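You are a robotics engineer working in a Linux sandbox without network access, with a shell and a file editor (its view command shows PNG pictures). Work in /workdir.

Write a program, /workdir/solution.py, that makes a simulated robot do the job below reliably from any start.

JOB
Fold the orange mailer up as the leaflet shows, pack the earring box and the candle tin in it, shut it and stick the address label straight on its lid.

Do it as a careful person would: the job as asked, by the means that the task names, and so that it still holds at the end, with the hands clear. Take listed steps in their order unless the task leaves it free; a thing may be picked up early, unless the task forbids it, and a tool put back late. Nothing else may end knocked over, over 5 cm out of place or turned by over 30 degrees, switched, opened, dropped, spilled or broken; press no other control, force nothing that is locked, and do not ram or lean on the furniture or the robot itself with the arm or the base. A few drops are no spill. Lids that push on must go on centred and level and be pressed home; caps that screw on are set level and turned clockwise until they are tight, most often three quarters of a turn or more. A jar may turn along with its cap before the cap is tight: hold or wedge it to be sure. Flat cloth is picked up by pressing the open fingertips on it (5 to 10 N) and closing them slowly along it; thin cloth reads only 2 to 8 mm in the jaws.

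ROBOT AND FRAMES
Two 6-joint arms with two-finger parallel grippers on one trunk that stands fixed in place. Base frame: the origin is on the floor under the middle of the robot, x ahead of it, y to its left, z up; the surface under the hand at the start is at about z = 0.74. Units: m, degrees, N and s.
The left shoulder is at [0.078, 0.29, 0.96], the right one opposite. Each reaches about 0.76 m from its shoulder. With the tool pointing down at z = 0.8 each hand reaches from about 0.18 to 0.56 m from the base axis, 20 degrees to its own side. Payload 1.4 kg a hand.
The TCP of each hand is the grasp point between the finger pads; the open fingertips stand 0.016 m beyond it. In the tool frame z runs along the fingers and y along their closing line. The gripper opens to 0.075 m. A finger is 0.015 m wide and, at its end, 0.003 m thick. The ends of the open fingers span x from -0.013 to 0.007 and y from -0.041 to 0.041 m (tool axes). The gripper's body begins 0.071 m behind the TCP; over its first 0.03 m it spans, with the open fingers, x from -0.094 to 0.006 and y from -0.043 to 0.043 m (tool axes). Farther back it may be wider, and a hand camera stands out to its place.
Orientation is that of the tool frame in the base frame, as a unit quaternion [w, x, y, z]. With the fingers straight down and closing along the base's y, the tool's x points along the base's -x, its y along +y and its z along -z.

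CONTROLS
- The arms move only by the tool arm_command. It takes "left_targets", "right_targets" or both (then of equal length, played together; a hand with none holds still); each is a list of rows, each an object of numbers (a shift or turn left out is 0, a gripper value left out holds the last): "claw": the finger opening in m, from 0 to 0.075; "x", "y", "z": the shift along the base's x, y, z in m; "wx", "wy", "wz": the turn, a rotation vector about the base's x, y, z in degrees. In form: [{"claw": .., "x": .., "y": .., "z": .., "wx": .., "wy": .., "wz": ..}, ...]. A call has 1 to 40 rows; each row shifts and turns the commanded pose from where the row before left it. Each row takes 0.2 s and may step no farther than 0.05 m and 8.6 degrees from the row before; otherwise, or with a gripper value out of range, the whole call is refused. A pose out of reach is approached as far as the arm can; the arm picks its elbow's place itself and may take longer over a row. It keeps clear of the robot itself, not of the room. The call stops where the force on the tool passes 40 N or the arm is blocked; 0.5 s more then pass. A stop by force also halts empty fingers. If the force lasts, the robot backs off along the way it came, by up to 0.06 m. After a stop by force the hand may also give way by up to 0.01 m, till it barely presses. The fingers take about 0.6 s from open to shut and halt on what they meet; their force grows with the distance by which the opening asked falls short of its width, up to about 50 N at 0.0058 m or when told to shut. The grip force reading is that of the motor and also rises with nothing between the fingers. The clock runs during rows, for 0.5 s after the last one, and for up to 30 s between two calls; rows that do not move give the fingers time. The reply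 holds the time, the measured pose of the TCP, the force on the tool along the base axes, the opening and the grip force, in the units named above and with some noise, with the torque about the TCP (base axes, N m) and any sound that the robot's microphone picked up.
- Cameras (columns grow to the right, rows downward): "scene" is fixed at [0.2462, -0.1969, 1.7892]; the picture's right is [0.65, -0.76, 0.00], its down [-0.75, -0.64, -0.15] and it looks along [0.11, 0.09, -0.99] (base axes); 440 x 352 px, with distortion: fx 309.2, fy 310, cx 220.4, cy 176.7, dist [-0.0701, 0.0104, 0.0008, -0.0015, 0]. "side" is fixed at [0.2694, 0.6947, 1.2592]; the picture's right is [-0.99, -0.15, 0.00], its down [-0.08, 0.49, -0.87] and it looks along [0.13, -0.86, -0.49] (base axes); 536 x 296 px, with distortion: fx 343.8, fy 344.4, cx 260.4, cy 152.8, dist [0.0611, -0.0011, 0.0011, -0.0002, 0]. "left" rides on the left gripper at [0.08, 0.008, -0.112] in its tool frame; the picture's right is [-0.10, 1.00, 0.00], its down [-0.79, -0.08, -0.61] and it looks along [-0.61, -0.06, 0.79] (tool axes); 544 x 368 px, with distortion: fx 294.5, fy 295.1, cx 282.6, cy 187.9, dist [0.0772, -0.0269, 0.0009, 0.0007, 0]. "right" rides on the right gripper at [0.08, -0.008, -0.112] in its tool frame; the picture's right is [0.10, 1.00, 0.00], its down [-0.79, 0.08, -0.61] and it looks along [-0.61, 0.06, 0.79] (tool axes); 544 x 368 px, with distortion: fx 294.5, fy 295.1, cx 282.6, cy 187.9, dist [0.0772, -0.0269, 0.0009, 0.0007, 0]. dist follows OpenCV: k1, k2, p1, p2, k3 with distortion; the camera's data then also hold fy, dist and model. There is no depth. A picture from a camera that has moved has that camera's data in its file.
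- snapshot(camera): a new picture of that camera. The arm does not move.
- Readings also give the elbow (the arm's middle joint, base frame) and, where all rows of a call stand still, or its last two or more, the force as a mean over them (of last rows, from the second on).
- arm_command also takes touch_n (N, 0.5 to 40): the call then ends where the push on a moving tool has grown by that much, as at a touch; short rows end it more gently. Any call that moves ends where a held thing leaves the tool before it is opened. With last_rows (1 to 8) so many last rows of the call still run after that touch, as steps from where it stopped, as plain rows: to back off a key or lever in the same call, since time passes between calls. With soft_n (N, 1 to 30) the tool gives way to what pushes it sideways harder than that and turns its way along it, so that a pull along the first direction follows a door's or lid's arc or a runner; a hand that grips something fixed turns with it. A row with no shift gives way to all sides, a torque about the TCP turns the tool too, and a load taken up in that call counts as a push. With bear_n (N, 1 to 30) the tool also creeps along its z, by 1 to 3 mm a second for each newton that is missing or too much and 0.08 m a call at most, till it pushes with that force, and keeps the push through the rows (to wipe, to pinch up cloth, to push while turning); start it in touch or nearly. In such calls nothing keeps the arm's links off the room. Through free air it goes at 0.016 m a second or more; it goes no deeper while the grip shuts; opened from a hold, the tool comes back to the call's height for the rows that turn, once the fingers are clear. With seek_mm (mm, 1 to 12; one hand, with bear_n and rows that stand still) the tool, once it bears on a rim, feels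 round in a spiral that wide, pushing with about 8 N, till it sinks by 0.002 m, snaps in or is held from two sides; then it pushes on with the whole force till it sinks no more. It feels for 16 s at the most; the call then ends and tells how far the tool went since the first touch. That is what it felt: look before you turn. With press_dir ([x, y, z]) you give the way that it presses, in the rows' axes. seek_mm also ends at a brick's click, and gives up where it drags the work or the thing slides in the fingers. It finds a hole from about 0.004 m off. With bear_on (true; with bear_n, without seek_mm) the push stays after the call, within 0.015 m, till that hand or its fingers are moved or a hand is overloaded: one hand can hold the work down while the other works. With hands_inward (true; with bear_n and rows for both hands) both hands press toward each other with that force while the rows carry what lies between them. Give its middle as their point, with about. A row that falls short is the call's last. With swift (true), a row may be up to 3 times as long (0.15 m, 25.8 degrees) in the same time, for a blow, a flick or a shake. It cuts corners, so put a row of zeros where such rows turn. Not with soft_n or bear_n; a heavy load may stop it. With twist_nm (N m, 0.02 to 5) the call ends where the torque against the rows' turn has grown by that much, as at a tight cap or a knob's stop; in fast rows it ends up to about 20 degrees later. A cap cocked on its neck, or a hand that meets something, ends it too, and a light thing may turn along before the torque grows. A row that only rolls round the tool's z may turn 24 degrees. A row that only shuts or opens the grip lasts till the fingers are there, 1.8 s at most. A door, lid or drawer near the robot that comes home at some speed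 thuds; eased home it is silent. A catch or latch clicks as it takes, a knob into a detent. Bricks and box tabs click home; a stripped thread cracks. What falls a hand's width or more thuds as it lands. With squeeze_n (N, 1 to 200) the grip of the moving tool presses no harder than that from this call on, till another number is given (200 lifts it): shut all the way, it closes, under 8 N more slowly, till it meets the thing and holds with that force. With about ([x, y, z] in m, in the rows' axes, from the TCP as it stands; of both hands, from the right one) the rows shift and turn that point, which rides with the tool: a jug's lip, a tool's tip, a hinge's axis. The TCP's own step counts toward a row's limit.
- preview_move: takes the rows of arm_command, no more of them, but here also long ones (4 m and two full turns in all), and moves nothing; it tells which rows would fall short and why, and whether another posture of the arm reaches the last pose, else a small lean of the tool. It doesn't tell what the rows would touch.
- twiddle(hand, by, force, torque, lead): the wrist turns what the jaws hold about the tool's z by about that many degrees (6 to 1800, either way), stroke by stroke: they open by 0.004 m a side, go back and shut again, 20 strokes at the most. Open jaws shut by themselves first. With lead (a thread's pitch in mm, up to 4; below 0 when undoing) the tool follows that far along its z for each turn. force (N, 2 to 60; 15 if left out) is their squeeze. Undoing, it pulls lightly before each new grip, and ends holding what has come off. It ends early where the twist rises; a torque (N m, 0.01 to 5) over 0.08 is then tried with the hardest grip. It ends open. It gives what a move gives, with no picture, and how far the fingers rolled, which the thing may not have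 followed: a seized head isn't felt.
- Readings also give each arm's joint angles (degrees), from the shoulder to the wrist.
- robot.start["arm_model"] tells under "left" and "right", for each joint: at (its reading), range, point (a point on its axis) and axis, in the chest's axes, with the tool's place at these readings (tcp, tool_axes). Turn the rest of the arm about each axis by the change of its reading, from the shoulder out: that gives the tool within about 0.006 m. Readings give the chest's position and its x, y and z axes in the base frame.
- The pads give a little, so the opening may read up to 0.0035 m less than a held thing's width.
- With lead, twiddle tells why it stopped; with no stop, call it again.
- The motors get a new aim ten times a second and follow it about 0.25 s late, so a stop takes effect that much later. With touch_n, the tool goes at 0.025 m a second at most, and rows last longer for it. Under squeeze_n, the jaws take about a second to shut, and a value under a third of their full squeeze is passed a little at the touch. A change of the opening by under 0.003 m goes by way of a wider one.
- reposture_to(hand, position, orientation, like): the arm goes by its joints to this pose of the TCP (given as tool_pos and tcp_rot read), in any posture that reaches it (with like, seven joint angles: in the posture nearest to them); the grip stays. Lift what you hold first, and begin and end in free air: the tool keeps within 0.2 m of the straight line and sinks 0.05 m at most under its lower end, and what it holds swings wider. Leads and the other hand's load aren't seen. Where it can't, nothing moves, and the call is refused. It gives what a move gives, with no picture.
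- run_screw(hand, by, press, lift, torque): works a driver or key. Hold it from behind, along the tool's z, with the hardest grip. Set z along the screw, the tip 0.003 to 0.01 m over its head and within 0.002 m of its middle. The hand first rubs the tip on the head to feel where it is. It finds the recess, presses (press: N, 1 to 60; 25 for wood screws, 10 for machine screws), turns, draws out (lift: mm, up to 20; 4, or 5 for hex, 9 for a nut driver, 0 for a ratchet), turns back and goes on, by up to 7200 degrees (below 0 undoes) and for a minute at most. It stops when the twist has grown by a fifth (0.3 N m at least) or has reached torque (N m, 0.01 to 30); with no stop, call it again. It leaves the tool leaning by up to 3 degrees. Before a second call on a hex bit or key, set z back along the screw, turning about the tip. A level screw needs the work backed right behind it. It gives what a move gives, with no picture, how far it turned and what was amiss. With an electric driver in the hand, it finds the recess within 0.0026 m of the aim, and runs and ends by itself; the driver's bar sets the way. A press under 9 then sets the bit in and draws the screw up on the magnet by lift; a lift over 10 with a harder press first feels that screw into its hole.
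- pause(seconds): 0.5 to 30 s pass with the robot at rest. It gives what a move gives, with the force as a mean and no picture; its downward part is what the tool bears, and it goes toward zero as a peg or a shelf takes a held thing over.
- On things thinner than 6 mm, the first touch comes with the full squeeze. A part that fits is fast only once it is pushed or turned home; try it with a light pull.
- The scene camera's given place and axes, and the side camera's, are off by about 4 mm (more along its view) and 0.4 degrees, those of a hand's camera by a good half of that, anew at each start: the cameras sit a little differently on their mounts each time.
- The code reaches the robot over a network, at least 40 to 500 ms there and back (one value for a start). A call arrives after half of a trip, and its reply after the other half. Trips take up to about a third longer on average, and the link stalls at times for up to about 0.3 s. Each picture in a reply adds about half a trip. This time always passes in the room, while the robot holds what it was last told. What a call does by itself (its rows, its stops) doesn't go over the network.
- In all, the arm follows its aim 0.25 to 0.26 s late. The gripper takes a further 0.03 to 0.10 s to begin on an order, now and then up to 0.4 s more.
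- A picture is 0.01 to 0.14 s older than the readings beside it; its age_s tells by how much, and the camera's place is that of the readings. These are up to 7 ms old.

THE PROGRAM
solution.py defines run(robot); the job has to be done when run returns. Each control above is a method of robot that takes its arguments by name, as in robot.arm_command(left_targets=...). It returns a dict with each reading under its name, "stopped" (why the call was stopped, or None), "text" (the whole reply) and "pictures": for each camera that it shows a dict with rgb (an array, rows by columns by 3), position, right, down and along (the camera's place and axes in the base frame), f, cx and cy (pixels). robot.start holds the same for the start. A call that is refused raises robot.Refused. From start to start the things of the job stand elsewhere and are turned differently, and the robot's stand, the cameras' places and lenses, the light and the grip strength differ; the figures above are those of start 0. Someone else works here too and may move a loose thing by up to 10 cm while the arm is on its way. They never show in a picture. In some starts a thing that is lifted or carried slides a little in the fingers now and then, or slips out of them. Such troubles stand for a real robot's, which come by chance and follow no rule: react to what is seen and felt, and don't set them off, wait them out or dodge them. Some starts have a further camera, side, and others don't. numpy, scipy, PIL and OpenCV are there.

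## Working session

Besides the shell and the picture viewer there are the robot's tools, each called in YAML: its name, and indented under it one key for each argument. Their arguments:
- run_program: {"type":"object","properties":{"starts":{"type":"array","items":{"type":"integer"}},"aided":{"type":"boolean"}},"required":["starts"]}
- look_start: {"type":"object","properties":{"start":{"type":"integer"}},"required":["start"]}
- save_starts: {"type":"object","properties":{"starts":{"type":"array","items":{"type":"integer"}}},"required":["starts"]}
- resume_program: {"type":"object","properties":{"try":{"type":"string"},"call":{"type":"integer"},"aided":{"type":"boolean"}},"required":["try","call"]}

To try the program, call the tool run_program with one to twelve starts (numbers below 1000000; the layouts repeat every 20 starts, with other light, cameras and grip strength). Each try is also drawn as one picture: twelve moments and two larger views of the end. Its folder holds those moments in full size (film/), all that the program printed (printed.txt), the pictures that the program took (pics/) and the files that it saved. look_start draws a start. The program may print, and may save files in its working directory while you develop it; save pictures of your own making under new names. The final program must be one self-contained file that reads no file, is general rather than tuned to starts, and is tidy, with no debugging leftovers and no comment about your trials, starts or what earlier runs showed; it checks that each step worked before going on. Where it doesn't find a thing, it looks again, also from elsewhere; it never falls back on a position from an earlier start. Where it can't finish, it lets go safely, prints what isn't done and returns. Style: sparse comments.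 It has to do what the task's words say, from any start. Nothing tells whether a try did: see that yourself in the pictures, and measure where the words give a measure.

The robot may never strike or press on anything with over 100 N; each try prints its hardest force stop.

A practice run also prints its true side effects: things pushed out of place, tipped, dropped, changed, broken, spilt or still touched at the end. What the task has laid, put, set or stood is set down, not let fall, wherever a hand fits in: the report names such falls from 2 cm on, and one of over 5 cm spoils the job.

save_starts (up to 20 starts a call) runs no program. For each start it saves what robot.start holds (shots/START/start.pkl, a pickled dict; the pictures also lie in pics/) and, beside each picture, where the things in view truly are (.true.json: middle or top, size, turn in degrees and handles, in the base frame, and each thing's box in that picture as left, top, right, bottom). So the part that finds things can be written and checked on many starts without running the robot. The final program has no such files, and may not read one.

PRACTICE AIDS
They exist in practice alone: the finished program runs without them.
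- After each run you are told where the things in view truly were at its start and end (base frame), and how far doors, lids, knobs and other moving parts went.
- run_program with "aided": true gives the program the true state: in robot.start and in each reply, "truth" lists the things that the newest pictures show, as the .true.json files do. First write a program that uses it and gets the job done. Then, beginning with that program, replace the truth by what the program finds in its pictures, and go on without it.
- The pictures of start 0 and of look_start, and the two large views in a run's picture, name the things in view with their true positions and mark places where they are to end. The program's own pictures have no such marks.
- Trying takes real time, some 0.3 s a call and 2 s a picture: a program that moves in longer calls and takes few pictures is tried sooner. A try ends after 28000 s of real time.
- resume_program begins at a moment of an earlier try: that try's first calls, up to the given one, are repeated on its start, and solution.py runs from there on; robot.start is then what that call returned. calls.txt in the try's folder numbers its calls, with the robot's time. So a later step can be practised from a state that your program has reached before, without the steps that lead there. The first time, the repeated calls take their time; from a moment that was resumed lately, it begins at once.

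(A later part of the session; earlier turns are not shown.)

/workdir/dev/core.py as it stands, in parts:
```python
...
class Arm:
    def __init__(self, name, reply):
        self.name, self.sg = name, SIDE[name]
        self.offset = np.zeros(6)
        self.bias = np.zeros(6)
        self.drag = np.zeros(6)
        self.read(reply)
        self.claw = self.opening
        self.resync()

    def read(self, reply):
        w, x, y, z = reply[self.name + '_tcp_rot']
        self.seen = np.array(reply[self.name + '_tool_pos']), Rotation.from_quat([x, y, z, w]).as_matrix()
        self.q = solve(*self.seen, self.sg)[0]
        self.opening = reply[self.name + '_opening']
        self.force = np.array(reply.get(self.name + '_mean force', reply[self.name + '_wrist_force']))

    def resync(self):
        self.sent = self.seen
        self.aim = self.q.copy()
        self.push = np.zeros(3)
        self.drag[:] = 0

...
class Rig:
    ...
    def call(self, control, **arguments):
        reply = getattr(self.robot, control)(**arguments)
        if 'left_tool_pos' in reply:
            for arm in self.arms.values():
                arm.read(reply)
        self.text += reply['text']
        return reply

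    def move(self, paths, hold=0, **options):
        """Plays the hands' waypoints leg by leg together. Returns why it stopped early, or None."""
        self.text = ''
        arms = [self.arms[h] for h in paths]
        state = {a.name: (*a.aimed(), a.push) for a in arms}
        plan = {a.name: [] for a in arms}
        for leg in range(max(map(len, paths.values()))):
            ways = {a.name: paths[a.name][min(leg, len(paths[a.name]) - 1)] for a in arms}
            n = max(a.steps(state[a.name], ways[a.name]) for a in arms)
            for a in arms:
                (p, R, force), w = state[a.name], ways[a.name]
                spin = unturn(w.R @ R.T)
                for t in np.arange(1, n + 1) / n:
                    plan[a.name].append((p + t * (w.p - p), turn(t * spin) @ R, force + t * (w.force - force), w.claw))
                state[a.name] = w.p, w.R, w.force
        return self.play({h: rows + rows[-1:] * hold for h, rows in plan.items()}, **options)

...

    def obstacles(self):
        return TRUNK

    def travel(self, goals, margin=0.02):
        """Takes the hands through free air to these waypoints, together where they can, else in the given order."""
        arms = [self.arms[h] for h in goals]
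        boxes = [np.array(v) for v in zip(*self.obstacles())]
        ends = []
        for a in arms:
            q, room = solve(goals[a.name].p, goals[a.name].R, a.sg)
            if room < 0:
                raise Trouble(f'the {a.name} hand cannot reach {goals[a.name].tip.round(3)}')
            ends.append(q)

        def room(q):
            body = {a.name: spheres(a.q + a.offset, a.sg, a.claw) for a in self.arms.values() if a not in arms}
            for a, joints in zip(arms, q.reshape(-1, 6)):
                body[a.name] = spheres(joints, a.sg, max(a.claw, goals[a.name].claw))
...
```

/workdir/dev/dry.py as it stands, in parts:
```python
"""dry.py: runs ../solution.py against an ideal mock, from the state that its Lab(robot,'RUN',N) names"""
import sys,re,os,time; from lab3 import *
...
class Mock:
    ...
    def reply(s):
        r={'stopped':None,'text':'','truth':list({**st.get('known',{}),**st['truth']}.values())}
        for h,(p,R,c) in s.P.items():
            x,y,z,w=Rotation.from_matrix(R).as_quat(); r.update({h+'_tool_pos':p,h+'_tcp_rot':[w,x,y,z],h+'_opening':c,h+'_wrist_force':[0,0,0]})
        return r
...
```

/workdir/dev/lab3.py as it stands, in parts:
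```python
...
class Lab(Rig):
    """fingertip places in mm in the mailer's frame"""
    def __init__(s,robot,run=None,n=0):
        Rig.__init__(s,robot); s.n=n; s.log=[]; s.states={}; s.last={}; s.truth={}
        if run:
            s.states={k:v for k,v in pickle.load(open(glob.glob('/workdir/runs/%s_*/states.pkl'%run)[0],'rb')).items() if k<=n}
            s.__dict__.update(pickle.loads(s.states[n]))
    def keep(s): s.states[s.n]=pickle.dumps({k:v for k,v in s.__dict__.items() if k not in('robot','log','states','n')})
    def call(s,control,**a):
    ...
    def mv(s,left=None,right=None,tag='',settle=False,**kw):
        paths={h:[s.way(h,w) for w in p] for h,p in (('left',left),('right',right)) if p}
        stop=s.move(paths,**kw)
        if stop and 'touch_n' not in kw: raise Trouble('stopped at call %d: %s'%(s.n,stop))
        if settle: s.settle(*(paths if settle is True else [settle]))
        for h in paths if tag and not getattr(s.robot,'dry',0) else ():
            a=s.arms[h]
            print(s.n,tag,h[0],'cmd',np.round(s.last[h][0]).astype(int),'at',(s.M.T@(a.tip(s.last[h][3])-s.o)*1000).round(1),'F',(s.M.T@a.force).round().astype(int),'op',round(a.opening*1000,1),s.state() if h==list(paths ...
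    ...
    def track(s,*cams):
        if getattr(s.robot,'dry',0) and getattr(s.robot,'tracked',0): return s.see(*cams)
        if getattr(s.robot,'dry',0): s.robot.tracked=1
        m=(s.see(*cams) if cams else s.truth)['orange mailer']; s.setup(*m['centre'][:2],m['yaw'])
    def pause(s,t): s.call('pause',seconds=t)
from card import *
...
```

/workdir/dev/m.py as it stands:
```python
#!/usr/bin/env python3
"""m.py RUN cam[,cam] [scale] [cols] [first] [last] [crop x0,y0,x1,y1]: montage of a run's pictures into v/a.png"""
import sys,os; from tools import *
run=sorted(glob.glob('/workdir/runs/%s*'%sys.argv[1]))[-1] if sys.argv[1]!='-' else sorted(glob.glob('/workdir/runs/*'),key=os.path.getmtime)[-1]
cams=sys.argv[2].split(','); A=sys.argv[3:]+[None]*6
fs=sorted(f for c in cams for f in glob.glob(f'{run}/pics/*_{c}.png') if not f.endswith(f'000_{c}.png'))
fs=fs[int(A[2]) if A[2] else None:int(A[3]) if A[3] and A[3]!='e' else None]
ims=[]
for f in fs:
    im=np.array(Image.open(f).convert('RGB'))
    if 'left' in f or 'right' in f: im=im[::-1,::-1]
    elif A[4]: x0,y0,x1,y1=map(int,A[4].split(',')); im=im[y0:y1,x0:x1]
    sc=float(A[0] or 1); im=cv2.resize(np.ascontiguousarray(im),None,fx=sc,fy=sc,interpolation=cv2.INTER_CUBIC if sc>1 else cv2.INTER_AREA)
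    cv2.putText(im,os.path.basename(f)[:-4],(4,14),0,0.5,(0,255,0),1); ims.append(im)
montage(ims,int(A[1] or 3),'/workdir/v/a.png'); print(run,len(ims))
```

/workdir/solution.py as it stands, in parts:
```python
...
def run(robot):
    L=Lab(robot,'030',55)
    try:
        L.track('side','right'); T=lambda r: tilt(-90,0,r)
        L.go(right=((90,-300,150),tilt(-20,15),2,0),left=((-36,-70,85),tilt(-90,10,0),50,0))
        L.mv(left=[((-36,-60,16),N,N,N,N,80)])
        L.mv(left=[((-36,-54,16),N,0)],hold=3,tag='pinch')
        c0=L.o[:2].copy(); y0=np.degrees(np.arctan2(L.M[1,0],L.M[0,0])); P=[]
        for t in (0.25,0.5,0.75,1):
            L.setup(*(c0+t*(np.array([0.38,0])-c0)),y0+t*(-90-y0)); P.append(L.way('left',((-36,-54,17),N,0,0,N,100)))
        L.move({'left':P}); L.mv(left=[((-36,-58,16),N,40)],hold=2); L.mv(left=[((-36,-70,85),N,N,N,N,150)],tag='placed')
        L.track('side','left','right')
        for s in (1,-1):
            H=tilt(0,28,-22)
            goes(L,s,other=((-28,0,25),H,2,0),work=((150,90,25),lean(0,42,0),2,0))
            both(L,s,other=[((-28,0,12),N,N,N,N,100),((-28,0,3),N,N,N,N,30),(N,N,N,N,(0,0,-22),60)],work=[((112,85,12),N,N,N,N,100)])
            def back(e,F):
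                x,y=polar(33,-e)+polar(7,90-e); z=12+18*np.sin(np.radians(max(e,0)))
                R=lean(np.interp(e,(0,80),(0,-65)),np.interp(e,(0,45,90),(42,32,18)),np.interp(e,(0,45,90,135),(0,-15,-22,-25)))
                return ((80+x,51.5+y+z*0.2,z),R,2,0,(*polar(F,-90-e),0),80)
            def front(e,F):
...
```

resume_program:
  try: "030_start17"
  call: 55
  aided: true

```text
start 17: the program crashed; ended at 143 s after 15 calls; force stops 1, the hardest at 40 N; side effects: none; picture: runs/033_start17/film.png
truly, at the start (base frame, m): orange mailer middle [0.376, -0.01, 0.741], turned -97.0 degrees; earring box middle [0.351, 0.301, 0.748], turned -130.0 degrees; orange mailer inside top [0.38, -0.011, 0.743], turned -97.0 degrees; candle tin middle [0.451, 0.268, 0.748], turned -139.0 degrees; address label middle [0.388, -0.325, 0.815], turned -88.0 degrees; orange mailer right front ear middle [0.285, -0.102, 0.741], turned to -0.0 degrees (shut 90.0, open 0.0); orange mailer front wall middle [0.296, 0.0, 0.741], turned to 0.0 degrees (shut 90.0, open 0.0); orange mailer right outer wall middle [0.362, -0.122, 0.741], turned to -0.0 degrees (shut 90.0, open 0.0); orange mailer right wall top middle [0.358, -0.154, 0.741], turned to -0.0 degrees (shut 90.0, open 0.0); orange mailer right inner wall middle [0.354, -0.185, 0.741], turned to -0.0 degrees (shut 90.0, open 0.0); orange mailer left inner wall middle [0.398, 0.165, 0.741], turned to -0.0 degrees (shut 90.0, open 0.0); orange mailer left wall top middle [0.394, 0.134, 0.741], turned to -0.0 degrees (shut 90.0, open 0.0); orange mailer left front ear middle [0.31, 0.101, 0.741], turned to -0.0 degrees (shut 90.0, open 0.0); orange mailer left outer wall middle [0.39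, 0.102, 0.741], turned to -0.0 degrees (shut 90.0, open 0.0); orange mailer right back ear middle [0.442, -0.121, 0.741], turned to 0.0 degrees (shut 90.0, open 0.0); orange mailer back wall middle [0.456, -0.02, 0.741], turned to -0.0 degrees (shut 90.0, open 0.0)
truly, at the end (base frame, m): orange mailer middle [0.385, -0.002, 0.741], turned -90.0 degrees; earring box middle [0.351, 0.301, 0.748], turned -130.0 degrees; orange mailer inside top [0.389, -0.002, 0.743], turned -90.0 degrees; candle tin middle [0.451, 0.268, 0.748], turned -139.0 degrees; address label middle [0.388, -0.325, 0.815], turned -88.0 degrees; orange mailer right back ear middle [0.449, -0.104, 0.766], turned to -0.0 degrees (shut 90.0, open 0.0); orange mailer front wall middle [0.322, -0.002, 0.768], turned to 66.0 degrees (shut 90.0, open 0.0); orange mailer left outer wall middle [0.384, 0.111, 0.742], turned to 0.2 degrees (shut 90.0, open 0.0); orange mailer left front ear middle [0.322, 0.1, 0.767], turned to 0.1 degrees (shut 90.0, open 0.0); orange mailer right wall top middle [0.385, -0.147, 0.742], turned to -0.0 degrees (shut 90.0, open 0.0); orange mailer right outer wall middle [0.385, -0.114, 0.742], turned to 0.4 degrees (shut 90.0, open 0.0); orange mailer back wall middle [0.45, -0.001, 0.767], turned to 62.6 degrees (shut 90.0, open 0.0); orange mailer right inner wall middle [0.386, -0.178, 0.742], turned to -0.0 degrees (shut 90.0, open 0.0); orange mailer right lid wing middle [0.487, -0.094, 0.838], turned to 0.1 degrees (shut 90.0, open 0.0); orange mailer left back ear middle [0.449, 0.101, 0.766], turned to -0.0 degrees (shut 90.0, open 0.0); orange mailer left wall top middle [0.384, 0.143, 0.742], turned to 0.0 degrees (shut 90.0, open 0.0)
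truly, parts that move: orange mailer right front ear turns from 90 (shut) to 0 (open) degrees: -0 at the start, -0 to -0 on the way, 0 at the end; orange mailer front wall turns from 90 (shut) to 0 (open) degrees: 0 at the start, 0 to 89.6 on the way, 66 at the end; orange mailer right outer wall turns from 90 (shut) to 0 (open) degrees: -0 at the start, -0 to 0.4 on the way, 0.4 at the end; orange mailer right wall top turns from 90 (shut) to 0 (open) degrees: -0 at the start, -0 to -0 on the way, -0 at the end; orange mailer right inner wall turns from 90 (shut) to 0 (open) degrees: -0 at the start, -0 to -0 on the way, -0 at the end; orange mailer left inner wall turns from 90 (shut) to 0 (open) degrees: -0 at the start, -0 to -0 on the way, 0 at the end; orange mailer left wall top turns from 90 (shut) to 0 (open) degrees: -0 at the start, -0 to -0 on the way, 0 at the end; orange mailer left front ear turns from 90 (shut) to 0 (open) degrees: -0 at the start, -0 to 0.1 on the way, 0.1 at the end
  ! 70 stopped in row 4 (right hand): the force on the tool passed its limit at 40 N (the readings are from after the stop); the commanded pose is now the measured one []
Traceback (most recent call last):
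  File "solution.py", line 18, in run
    both(L,s,other=[((-28,0,12),N,N,N,N,100),((-28,0,3),N,N,N,N,30),(N,N,N,N,(0,0,-22),60)],work=[((112,85,12),N,N,N,N,100)])
    ~~~~^^^^^^^^^^^^^^^^^^^^^^^^^^^^^^^^^^^^^^^^^^^^^^^^^^^^^^^^^^^^^^^^^^^^^^^^^^^^^^^^^^^^^^^^^^^^^^^^^^^^^^^^^^^^^^^^^^^^^
  File "/workdir/dev/lab3.py", line 97, in both
    L.mv(**{h:mir(p,s) for h,p in ((w,work),(o,other)) if p},**k)
    ~~~~^^^^^^^^^^^^^^^^^^^^^^^^^^^^^^^^^^^^^^^^^^^^^^^^^^^^^^^^^
  File "/workdir/dev/lab3.py", line 43, in mv
    if stop and 'touch_n' not in kw: raise Trouble('stopped at call %d: %s'%(s.n,stop))
                                     ^^^^^^^^^^^^^^^^^^^^^^^^^^^^^^^^^^^^^^^^^^^^^^^^^^
core.Trouble: stopped at call 70: stopped in row 4 (right hand): the force on the tool passed its limit at 40 N (the readings are from after the stop); the commanded pose is now the measured one
```

```bash
cd /workdir; cat runs/033_start17/printed.txt | head -12; cat runs/033_start17/calls.txt | tail -16; python - <<'E'
import pickle,sys
sys.path.insert(0,'dev')
L=pickle.load(open('runs/033_start17/log.pkl','rb'))
print(L[-2][1]['text'][:1200]);print(L[-1][1]['text'][:1500])
E
```

```text
  ! 70 stopped in row 4 (right hand): the force on the tool passed its limit at 40 N (the readings are from after the stop); the commanded pose is now the measured one []
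Traceback (most recent call last):
  File "solution.py", line 18, in run
    both(L,s,other=[((-28,0,12),N,N,N,N,100),((-28,0,3),N,N,N,N,30),(N,N,N,N,(0,0,-22),60)],work=[((112,85,12),N,N,N,N,100)])
    ~~~~^^^^^^^^^^^^^^^^^^^^^^^^^^^^^^^^^^^^^^^^^^^^^^^^^^^^^^^^^^^^^^^^^^^^^^^^^^^^^^^^^^^^^^^^^^^^^^^^^^^^^^^^^^^^^^^^^^^^^
  File "/workdir/dev/lab3.py", line 97, in both
    L.mv(**{h:mir(p,s) for h,p in ((w,work),(o,other)) if p},**k)
    ~~~~^^^^^^^^^^^^^^^^^^^^^^^^^^^^^^^^^^^^^^^^^^^^^^^^^^^^^^^^^
55 120.4 s arm_command
56 120.5 s snapshot
57 120.7 s snapshot
58 123.4 s arm_command
59 126.4 s arm_command
60 128.0 s arm_command
61 129.4 s arm_command
62 132.4 s arm_command
63 133.6 s arm_command
64 135.0 s arm_command
65 135.1 s snapshot
66 135.3 s snapshot
67 135.4 s snapshot
68 138.6 s arm_command
69 141.3 s arm_command
70 142.6 s arm_command
t: 141.3
left_tool_pos: [0.3783, 0.0391, 0.7713]
left_tcp_rot: [0.228, 0.053, 0.957, -0.174]
left_wrist_force: [-0.4, -0.3, 1.5]
left_wrist_torque: [0.02, 0.03, 0.0]
left_opening: 0.0021
left_gripper_force: 0.0
left_joint angles: [35.1, 30.2, 0.0, 124.5, -7.9, 87.0, 29.7]
left_elbow: [0.1853, 0.2119, 1.1885]
right_tool_pos: [0.4659, -0.1588, 0.7599]
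right_tcp_rot: [-0.001, 0.005, 0.945, 0.326]
right_wrist_force: [-5.5, -0.8, 1.2]
right_wrist_torque: [0.0, -0.06, 0.02]
right_opening: 0.0021
right_gripper_force: 0.2
right_joint angles: [4.8, 56.0, 0.0, 82.4, 37.7, 52.1, 6.7]
right_elbow: [0.2943, -0.2801, 1.1062]
right joints allow a turn about the tool's z of: [110.0, -130.0]
chest position: [0.0, -0.0001, 0.9601]
chest axes: [[1.0, 0.0, 0.0], [0.0, 1.0, 0.0], [0.0, 0.0, 1.0]]
t: 142.6
left_tool_pos: [0.375, 0.0408, 0.7568]
left_tcp_rot: [0.223, 0.054, 0.958, -0.172]
left_wrist_force: [0.3, -0.2, -1.9]
left_wrist_torque: [-0.01, -0.05, 0.02]
left_opening: 0.0021
left_gripper_force: 0.1
left_joint angles: [35.2, 32.5, 0.0, 125.1, -10.1, 87.0, 29.7]
left_elbow: [0.1937, 0.2066, 1.1826]
right_tool_pos: [0.4628, -0.1315, 0.7529]
right_tcp_rot: [0.001, 0.004, 0.943, 0.331]
right_wrist_force: [0.4, -0.8, 0.0]
right_wrist_torque: [0.04, -0.04, -0.01]
right_opening: 0.0021
right_gripper_force: 0.0
right_joint angles: [8.2, 56.2, 0.0, 84.2, 32.6, 51.8, 11.0]
right_elbow: [0.2976, -0.2642, 1.1083]
left joints allow a turn about the tool's z of: [150.0, -90.0]
right joints allow a turn about the tool's z of: [110.0, -130.0]
chest position: [0.0, -0.0001, 0.9601]
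chest axes: [[1.0, 0.0, 0.0], [0.0, 1.0, 0.0], [0.0, 0.0, 1.0]]
stops so far: 1, the hardest at 40 N
stopped in row 4 (right hand): the force on the tool passed its limit at 40 N (the readings are from after the stop); the commanded pose is now the measured one
```

View /workdir/runs/033_start17/film.png

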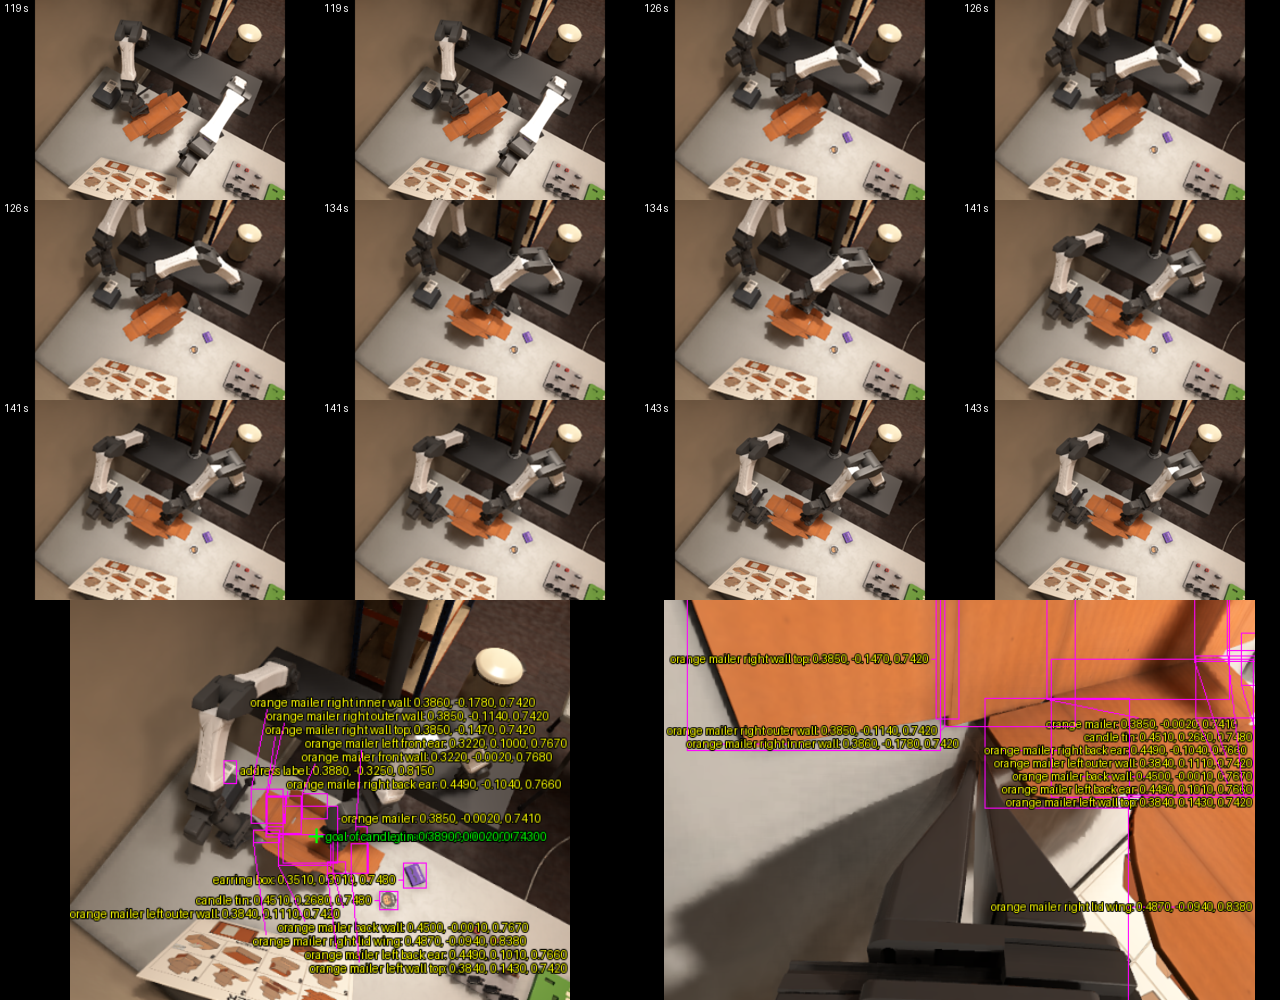

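```bash
cd /workdir/dev; python - <<'E'
s=open('core.py').read()
s=s.replace("""        self.claw = self.opening
        self.resync()
""","""        self.claw = self.opening
        self.lost = False
        self.resync()
""")
s=s.replace("""            for a in arms:
                a.resync()
            row =""","""            for a in arms:
                a.resync()
                a.lost |= not reply['stopped']
            row =""")
s=s.replace("""        arms = [self.arms[h] for h in goals]
        boxes =""","""        arms = [self.arms[h] for h in goals]
        for a in arms:
            if a.lost:
                self.anchor(a)
        boxes =""")
s=s.replace("""    def obstacles(self):""","""    def anchor(self, arm):
        \"\"\"After a row out of reach the commanded pose is unknown; this sets it to the present one.\"\"\"
        p, R = arm.seen
        self.call('reposture_to', hand=arm.name, position=p.tolist(),
                  orientation=np.roll(Rotation.from_matrix(R).as_quat(), 1).tolist())
        arm.resync()
        arm.sent, arm.lost = (p, R), False

    def obstacles(self):""")
open('core.py','w').write(s)
s=open('lab3.py').read()
s=s.replace("s.__dict__.update(pickle.loads(s.states[n]))","s.__dict__.update(pickle.loads(s.states[n]))\n            for a in s.arms.values(): a.lost=getattr(a,'lost',False)")
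open('lab3.py','w').write(s)
s=open('dry.py').read()
s=s.replace("    def pause(s","    def reposture_to(s,**k): return s.reply()\n    def pause(s")
open('dry.py','w').write(s)
s=open('../solution.py').read()
a=s.index("        L.track('side','right'); T="); b=s.index("        for s in (1,-1):")
s=s[:a]+"        L.arms['right'].lost=True\n"+s[b:]
s=s.replace("Lab(robot,'030',55)","Lab(robot,'033',67)")
open('../solution.py','w').write(s)
E
python dry.py; grep -n "keep\|states" lab3.py | head
```

```text
dry ok: 73 s robot, 1 s cpu
10:        Rig.__init__(s,robot); s.n=n; s.log=[]; s.states={}; s.last={}; s.truth={}
12:            s.states={k:v for k,v in pickle.load(open(glob.glob('/workdir/runs/%s_*/states.pkl'%run)[0],'rb')).items() if k<=n}
13:            s.__dict__.update(pickle.loads(s.states[n]))
15:    def keep(s): s.states[s.n]=pickle.dumps({k:v for k,v in s.__dict__.items() if k not in('robot','log','states','n')})
17:        if control!='arm_command': s.keep()
25:    def move(s,*a,**k): s.keep(); return Rig.move(s,*a,**k)
26:    def save(s): s.keep(); pickle.dump(s.log,open('log.pkl','wb')); pickle.dump(s.states,open('states.pkl','wb'))
55:        s.keep(); s.travel({h:s.way(h,w) for h,w in goals.items()},margin)
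```

resume_program:
  try: "033_start17"
  call: 67
  aided: true

```text
start 17: the program ran to its end; ended at 212 s after 41 calls; force stops 0; side effects: none; picture: runs/034_start17/film.png
truly, at the start (base frame, m): orange mailer middle [0.376, -0.01, 0.741], turned -97.0 degrees; earring box middle [0.351, 0.301, 0.748], turned -130.0 degrees; orange mailer inside top [0.38, -0.011, 0.743], turned -97.0 degrees; candle tin middle [0.451, 0.268, 0.748], turned -139.0 degrees; address label middle [0.388, -0.325, 0.815], turned -88.0 degrees; orange mailer right front ear middle [0.285, -0.102, 0.741], turned to -0.0 degrees (shut 90.0, open 0.0); orange mailer front wall middle [0.296, 0.0, 0.741], turned to 0.0 degrees (shut 90.0, open 0.0); orange mailer right outer wall middle [0.362, -0.122, 0.741], turned to -0.0 degrees (shut 90.0, open 0.0); orange mailer right wall top middle [0.358, -0.154, 0.741], turned to -0.0 degrees (shut 90.0, open 0.0); orange mailer right inner wall middle [0.354, -0.185, 0.741], turned to -0.0 degrees (shut 90.0, open 0.0); orange mailer left inner wall middle [0.398, 0.165, 0.741], turned to -0.0 degrees (shut 90.0, open 0.0); orange mailer left wall top middle [0.394, 0.134, 0.741], turned to -0.0 degrees (shut 90.0, open 0.0); orange mailer left front ear middle [0.31, 0.101, 0.741], turned to -0.0 degrees (shut 90.0, open 0.0); orange mailer left outer wall middle [0.39, 0.102, 0.741], turned to -0.0 degrees (shut 90.0, open 0.0); orange mailer right back ear middle [0.442, -0.121, 0.741], turned to 0.0 degrees (shut 90.0, open 0.0); orange mailer back wall middle [0.456, -0.02, 0.741], turned to -0.0 degrees (shut 90.0, open 0.0)
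truly, at the end (base frame, m): orange mailer middle [0.388, -0.001, 0.741], turned -88.0 degrees; earring box middle [0.351, 0.301, 0.748], turned -130.0 degrees; orange mailer inside top [0.392, -0.001, 0.743], turned -88.0 degrees; candle tin middle [0.451, 0.268, 0.748], turned -139.0 degrees; address label middle [0.388, -0.325, 0.815], turned -88.0 degrees; orange mailer left wall top middle [0.384, 0.143, 0.742], turned to -0.0 degrees (shut 90.0, open 0.0); orange mailer left inner wall middle [0.383, 0.175, 0.742], turned to -0.0 degrees (shut 90.0, open 0.0); orange mailer left front ear middle [0.338, 0.081, 0.777], turned to 79.9 degrees (shut 90.0, open 0.0); orange mailer left outer wall middle [0.385, 0.111, 0.742], turned to 0.4 degrees (shut 90.0, open 0.0); orange mailer left back ear middle [0.432, 0.086, 0.776], turned to 73.7 degrees (shut 90.0, open 0.0); orange mailer right front ear middle [0.343, -0.084, 0.777], turned to 85.7 degrees (shut 90.0, open 0.0); orange mailer right inner wall middle [0.394, -0.178, 0.742], turned to -0.0 degrees (shut 90.0, open 0.0); orange mailer right wall top middle [0.393, -0.146, 0.742], turned to -0.0 degrees (shut 90.0, open 0.0); orange mailer left lid wing middle [0.491, 0.095, 0.835], turned to 0.7 degrees (shut 90.0, open 0.0); orange mailer right outer wall middle [0.392, -0.114, 0.742], turned to 0.2 degrees (shut 90.0, open 0.0); orange mailer right back ear middle [0.437, -0.085, 0.776], turned to 77.8 degrees (shut 90.0, open 0.0)
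truly, parts that move: orange mailer right front ear turns from 90 (shut) to 0 (open) degrees: -0 at the start, -0 to 152.9 on the way, 85.7 at the end; orange mailer front wall turns from 90 (shut) to 0 (open) degrees: 0 at the start, 0 to 89.6 on the way, 57.8 at the end; orange mailer right outer wall turns from 90 (shut) to 0 (open) degrees: -0 at the start, -0 to 0.4 on the way, 0.2 at the end; orange mailer right wall top turns from 90 (shut) to 0 (open) degrees: -0 at the start, -0 to -0 on the way, -0 at the end; orange mailer right inner wall turns from 90 (shut) to 0 (open) degrees: -0 at the start, -0 to -0 on the way, -0 at the end; orange mailer left inner wall turns from 90 (shut) to 0 (open) degrees: -0 at the start, -0 to -0 on the way, -0 at the end; orange mailer left wall top turns from 90 (shut) to 0 (open) degrees: -0 at the start, -0 to -0 on the way, -0 at the end; orange mailer left front ear turns from 90 (shut) to 0 (open) degrees: -0 at the start, -0 to 143.3 on the way, 79.9 at the end
```

```bash
cd /workdir; cat runs/034_start17/printed.txt; cd dev; python m.py 034 side,left,right 1 3
```

```text
/workdir/runs/034_start17 7
```

View /workdir/runs/034_start17/film.png

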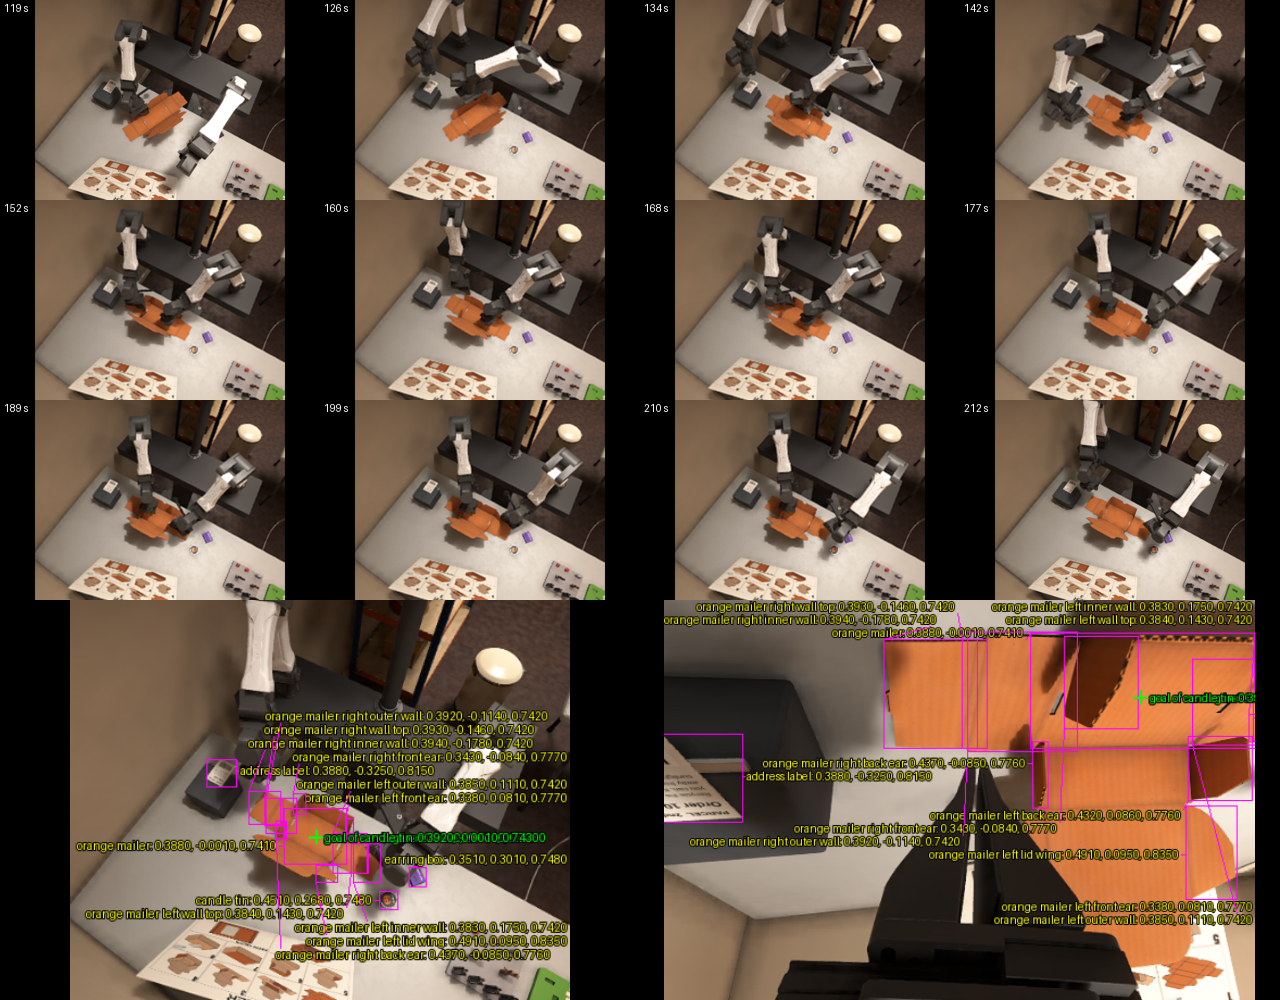

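```bash
cd /workdir/dev; sed -i "s/getattr(s.robot,'dry',0)/s.dry()/g; s/getattr(s.robot,'tracked',0)/s.robot.__dict__.get('tracked')/" lab3.py; sed -i "s/^    def keep(s):/    def dry(s): return type(s.robot).__name__=='Mock'\n    def keep(s):/" lab3.py
cat > lg.py <<'E'
"""lg.py RUN: hinge angles in the log"""
import sys; from lab3 import *
d=glob.glob('/workdir/runs/%s_*'%sys.argv[1])[0]; L=pickle.load(open(d+'/log.pkl','rb')); n0=max(pickle.load(open(d+'/states.pkl','rb')))-len(L)
ab=lambda n:''.join(w[0] if w not in ('lid','wing') else w[:2] for w in n.split()[2:])
for i,(c,r,q,o) in enumerate(L):
    T={t['name']:t for t in r.get('truth',[])}; m=T.get('orange mailer',{})
    print(n0+i+1,c[:4],r.get('t'),m.get('centre'),m.get('yaw'),m.get('tilt'),' '.join('%s=%.0f'%(ab(n),t['now']) for n,t in sorted(T.items()) if 'now' in t and abs(t['now'])>0.9))
E
python lg.py 034; python m.py 034 side,left,right 1 3 2
```

```text
68 repo 136.3 [0.385, -0.002, 0.741] -90.0 0 bw=63 fw=66
69 arm_ 139.4 [0.385, -0.002, 0.741] -90.0 0 bw=63 fw=66
70 arm_ 142.1 [0.385, -0.002, 0.741] -90.0 0 bw=63 fw=66
71 arm_ 145.7 [0.387, -0.003, 0.741] -90.0 0 bw=63 fw=66
72 arm_ 147.7 [0.387, -0.003, 0.741] -90.0 0 bw=81 fw=66 rbe=41
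73 arm_ 149.4 [0.387, -0.003, 0.741] -90.0 0 bw=78 fw=66 rbe=70
74 arm_ 151.6 [0.387, -0.004, 0.741] -90.0 0 bw=69 fw=66 rbe=108
75 arm_ 153.1 [0.387, -0.004, 0.741] -90.0 0 bw=63 fw=66 rbe=139
76 paus 155.7 [0.387, -0.004, 0.741] -90.0 0 bw=63 fw=66 rbe=140
77 arm_ 159.9 [0.387, -0.004, 0.741] -90.0 0 bw=63 fw=66 rbe=78
78 arm_ 161.7 [0.387, -0.004, 0.741] -90.0 0 bw=63 fw=72 rbe=78 rfe=26
79 arm_ 162.7 [0.387, -0.004, 0.741] -90.0 0 bw=63 fw=75 rbe=78 rfe=34
80 arm_ 164.1 [0.387, -0.004, 0.741] -90.0 0 bw=63 fw=64 rbe=78 rfe=104
81 arm_ 165.7 [0.387, -0.004, 0.741] -90.0 0 bw=63 fw=58 rbe=78 rfe=153
82 paus 168.3 [0.387, -0.004, 0.741] -90.0 0 bw=63 fw=58 rbe=78 rfe=153
83 arm_ 170.4 [0.388, -0.004, 0.741] -90.0 0 bw=63 fw=58 rbe=78 rfe=86
84 arm_ 172.6 [0.388, -0.004, 0.741] -90.0 0 bw=63 fw=58 rbe=78 rfe=86
85 arm_ 174.0 [0.388, -0.004, 0.741] -90.0 0 rbe=78 rfe=86
86 snap None [0.388, -0.004, 0.741] -90.0 0 rbe=78 rfe=86
87 snap None [0.388, -0.004, 0.741] -90.0 0 rbe=78 rfe=86
88 snap None [0.388, -0.004, 0.741] -90.0 0 rbe=78 rfe=86
89 arm_ 177.5 [0.388, -0.004, 0.741] -90.0 0 bw=63 fw=58 rbe=78 rfe=86
90 arm_ 179.5 [0.388, -0.004, 0.741] -90.0 0 bw=63 fw=58 rbe=78 rfe=86
91 arm_ 183.1 [0.389, -0.003, 0.741] -90.0 0 bw=63 fw=58 rbe=78 rfe=86
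92 arm_ 185.1 [0.387, -0.002, 0.741] -88.0 0 bw=68 fw=58 lbe=25 rbe=78 rfe=86
93 arm_ 186.7 [0.387, -0.002, 0.741] -88.0 0 bw=68 fw=58 lbe=54 rbe=78 rfe=86
94 arm_ 189.0 [0.387, -0.002, 0.741] -88.0 0 bw=61 fw=58 lbe=93 rbe=78 rfe=86
95 arm_ 190.5 [0.387, -0.002, 0.741] -88.0 0 bw=60 fw=58 lbe=132 rbe=78 rfe=86
96 paus 193.1 [0.388, -0.002, 0.741] -88.0 0 bw=60 fw=58 lbe=132 rbe=78 rfe=86
97 arm_ 197.3 [0.388, -0.002, 0.741] -88.0 0 bw=60 fw=58 lbe=74 rbe=78 rfe=86
98 arm_ 199.1 [0.388, -0.002, 0.741] -88.0 0 bw=60 fw=69 lbe=74 lfe=28 rbe=78 rfe=86
99 arm_ 200.1 [0.388, -0.002, 0.741] -88.0 0 bw=60 fw=69 lbe=74 lfe=46 rbe=78 rfe=86
100 arm_ 201.6 [0.388, -0.002, 0.741] -88.0 0 bw=60 fw=68 lbe=74 lfe=91 rbe=78 rfe=86
101 arm_ 203.1 [0.388, -0.002, 0.741] -88.0 0 bw=60 fw=58 lbe=74 lfe=143 rbe=78 rfe=86
102 paus 205.7 [0.388, -0.002, 0.741] -88.0 0 bw=60 fw=58 lbe=74 lfe=143 rbe=78 rfe=86
103 arm_ 207.8 [0.388, -0.002, 0.741] -88.0 0 bw=60 fw=58 lbe=74 lfe=80 rbe=78 rfe=86
104 arm_ 210.1 [0.388, -0.001, 0.741] -88.0 0 bw=60 fw=58 lbe=74 lfe=80 rbe=78 rfe=86
105 arm_ 211.6 [0.388, -0.001, 0.741] -88.0 0 lbe=74 lfe=80 rbe=78 rfe=86
106 snap None [0.388, -0.001, 0.741] -88.0 0 lbe=74 lfe=80 rbe=78 rfe=86
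107 snap None [0.388, -0.001, 0.741] -88.0 0 lbe=74 lfe=80 rbe=78 rfe=86
108 snap None [0.388, -0.001, 0.741] -88.0 0 lbe=74 lfe=80 rbe=78 rfe=86
/workdir/runs/034_start17 5
```

View /workdir/v/a.png

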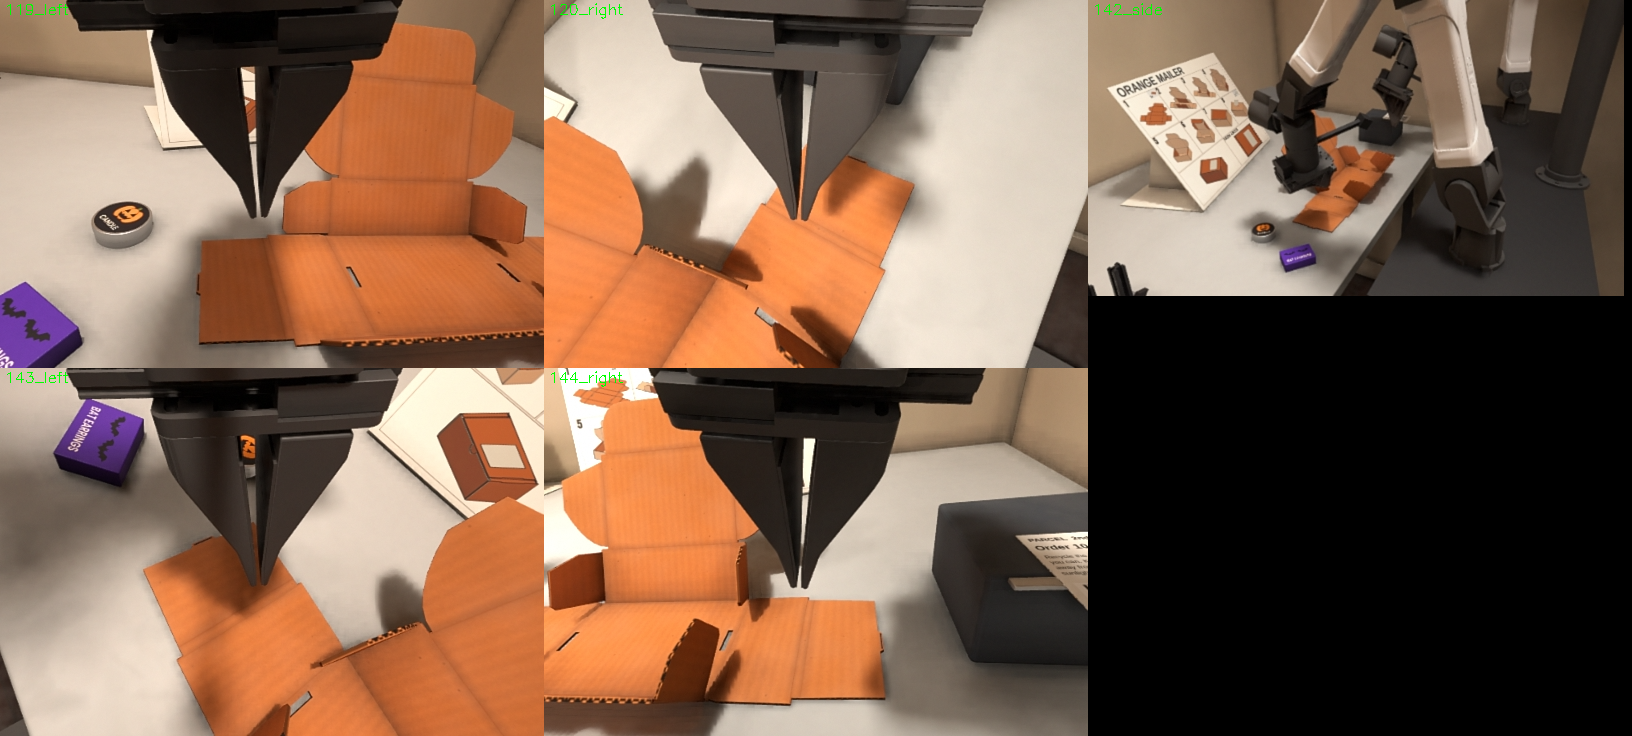

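```bash
cd /workdir/dev; python lg.py 029 | cut -c1-110; python lg.py 030 | cut -c1-110; cat ../runs/029_start17/printed.txt | cut -c1-170
```

```text
27 arm_ 55.5 [0.389, -0.002, 0.785] -24.0 57 bw=56 fw=1
28 snap None [0.389, -0.002, 0.785] -24.0 57 bw=56 fw=1
29 snap None [0.389, -0.002, 0.785] -24.0 57 bw=56 fw=1
30 snap None [0.389, -0.002, 0.785] -24.0 57 bw=56 fw=1
31 arm_ 58.9 [0.389, -0.002, 0.785] -24.0 56 bw=56 fw=1
32 arm_ 61.3 [0.412, 0.048, 0.792] -24.0 120 bw=115 fw=1 li=6
33 arm_ 63.1 [0.39, 0.0, 0.786] -24.0 58 bw=58 fw=1
34 arm_ 65.5 [0.411, 0.048, 0.791] -24.0 120 bw=115 fw=1 li=5
35 paus 81.2 [0.412, 0.048, 0.792] -24.0 120 bw=115 fw=1 li=5
36 arm_ 83.0 [0.391, 0.003, 0.788] -24.0 63 bw=63 fw=1
37 arm_ 86.6 [0.416, 0.058, 0.782] -24.0 136 bw=132 fw=1 li=5
38 arm_ 88.5 [0.393, 0.006, 0.79] -24.0 68 bw=67 fw=1
39 arm_ 91.9 [0.42, 0.067, 0.78] -24.0 152 bw=138 fw=4 li=14 rbe=-3
40 arm_ 94.7 [0.395, 0.01, 0.791] -24.0 73 bw=73 fw=2
41 arm_ 98.1 [0.425, 0.079, 0.78] -24.0 171 bw=139 fw=4 li=32 rbe=-5
42 arm_ 100.9 [0.401, 0.024, 0.804] -24.0 89 bw=78 fw=2 li=11
43 arm_ 104.3 [0.432, 0.094, 0.776] -24.0 164 bw=139 li=58 rbe=-5
44 arm_ 107.4 [0.41, 0.044, 0.814] -24.0 108 bw=84 fw=1 li=24 rbe=-1
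45 arm_ 110.8 [0.433, 0.096, 0.776] -24.0 162 bw=137 fw=-2 li=61 rbe=-3
46 paus 126.4 [0.433, 0.096, 0.776] -24.0 162 bw=137 fw=-2 li=61 rbe=-4
47 arm_ 129.4 [0.415, 0.056, 0.818] -24.0 120 bw=87 li=33 rbe=-1
48 paus 150.1 [0.415, 0.056, 0.818] -24.0 120 bw=87 li=33 rbe=-1
49 snap None [0.415, 0.056, 0.818] -24.0 120 bw=87 li=33 rbe=-1
41 arm_ 97.5 [0.395, 0.01, 0.791] -24.0 73 bw=72 fw=2
42 arm_ 98.3 [0.395, 0.01, 0.791] -24.0 73 bw=72 fw=2
43 arm_ 100.0 [0.395, 0.012, 0.791] -24.0 73 bw=73 fw=1
44 arm_ 101.6 [0.388, -0.004, 0.782] -24.0 52 bw=64 fw=9
45 arm_ 103.0 [0.386, -0.008, 0.773] -24.0 37 bw=64 fw=26
46 arm_ 104.8 [0.381, -0.018, 0.754] -24.0 14 bw=64 fw=71
47 arm_ 106.4 [0.381, -0.02, 0.741] -24.0 0 bw=64 fw=105
48 arm_ 107.8 [0.393, -0.011, 0.741] -25.0 0 bw=62 fw=114
49 snap None [0.393, -0.011, 0.741] -25.0 0 bw=62 fw=114
50 snap None [0.393, -0.011, 0.741] -25.0 0 bw=62 fw=114
51 snap None [0.393, -0.011, 0.741] -25.0 0 bw=62 fw=114
52 paus 114.9 [0.393, -0.011, 0.741] -25.0 0 bw=62 fw=115
53 arm_ 117.4 [0.385, -0.016, 0.742] -24.0 0 bw=62 fw=69
54 arm_ 118.8 [0.385, -0.017, 0.741] -24.0 0 bw=62 fw=66
55 arm_ 120.4 [0.385, -0.017, 0.741] -24.0 0 bw=62 fw=66
56 snap None [0.385, -0.017, 0.741] -24.0 0 bw=62 fw=66
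57 snap None [0.385, -0.017, 0.741] -24.0 0 bw=62 fw=66
58 snap None [0.385, -0.017, 0.741] -24.0 0 bw=62 fw=66
   30 SEE | [ 1 47 45] y+3 t57 bw=56 fw=1
32 119 r cmd [ 20 117 120] at [ 21.7 117.4 121.2] F [-2 -5 -1] op 2.6 | [ 0 77 52] y+0 t120 bw=115 fw=1 li=6
33 rest r cmd [ 20 -44  97] at [ 21.8 -43.5  98. ] F [ 2  2 -1] op 2.6 | [ 0 24 46] y+0 t58 bw=58 fw=1
34 119 r cmd [ 20 117 120] at [ 21.4 116.5 121.1] F [-1 -4  1] op 2.6 | [-1 77 51] y+0 t120 bw=115 fw=1 li=5
| [ 0 77 52] y+0 t120 bw=115 fw=1 li=5
36 rest r cmd [ 20 -44  97] at [ 22.8 -44.9  96.7] F [ 1  2 -1] op 2.6 | [-1 28 48] y+0 t63 bw=63 fw=1
37 135 r cmd [ 20 147  97] at [ 20.8 148.8  97.6] F [-3 -5  1] op 2.6 | [ 0 88 42] y+0 t136 bw=132 fw=1 li=5
38 rest r cmd [ 20 -44  97] at [ 21.  -44.7 100.3] F [2 2 0] op 2.6 | [ 0 31 50] y+0 t68 bw=67 fw=1
39 150 r cmd [ 20 168  69] at [ 20.4 172.6  76.8] F [-4 -6  3] op 2.7 | [ 0 98 40] y+0 t152 bw=138 fw=4 li=14 rbe=-3
40 rest r cmd [ 20 -44  97] at [ 22.1 -45.1  99.6] F [ 2  1 -1] op 2.7 | [ 0 36 51] y+0 t73 bw=73 fw=2
41 165 r cmd [ 20 182  37] at [ 21.7 190.9  52.2] F [ 0 -1  2] op 2.6 | [  0 111  40] y+0 t171 bw=139 fw=4 li=32 rbe=-5
42 rest r cmd [ 20 -44  97] at [ 20.6 -45.1  98.9] F [0 2 0] op 3.0 | [ 0 51 64] y+0 t89 bw=78 fw=2 li=11
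43 178 r cmd [ 20 186   7] at [ 20.8 195.8  17.9] F [-1 -2  4] op 2.7 | [  0 127  36] y+0 t164 bw=139 li=58 rbe=-5
44 rest r cmd [ 20 -44  97] at [ 21.8 -45.  101. ] F [1 1 0] op 2.7 | [ 0 73 74] y+0 t108 bw=84 fw=1 li=24 rbe=-1
45 178 r cmd [ 20 186   7] at [ 21.6 192.6  19. ] F [-2 -5  5] op 2.9 | [  0 130  36] y+0 t162 bw=137 fw=-2 li=61 rbe=-3
| [  0 130  36] y+0 t162 bw=137 fw=-2 li=61 rbe=-4
47 rest r cmd [ 20 -44  97] at [ 20.4 -45.1  96. ] F [2 2 0] op 2.8 | [ 0 86 78] y+0 t120 bw=87 li=33 rbe=-1
   49 SEE | [ 0 86 78] y+0 t120 bw=87 li=33 rbe=-1
```

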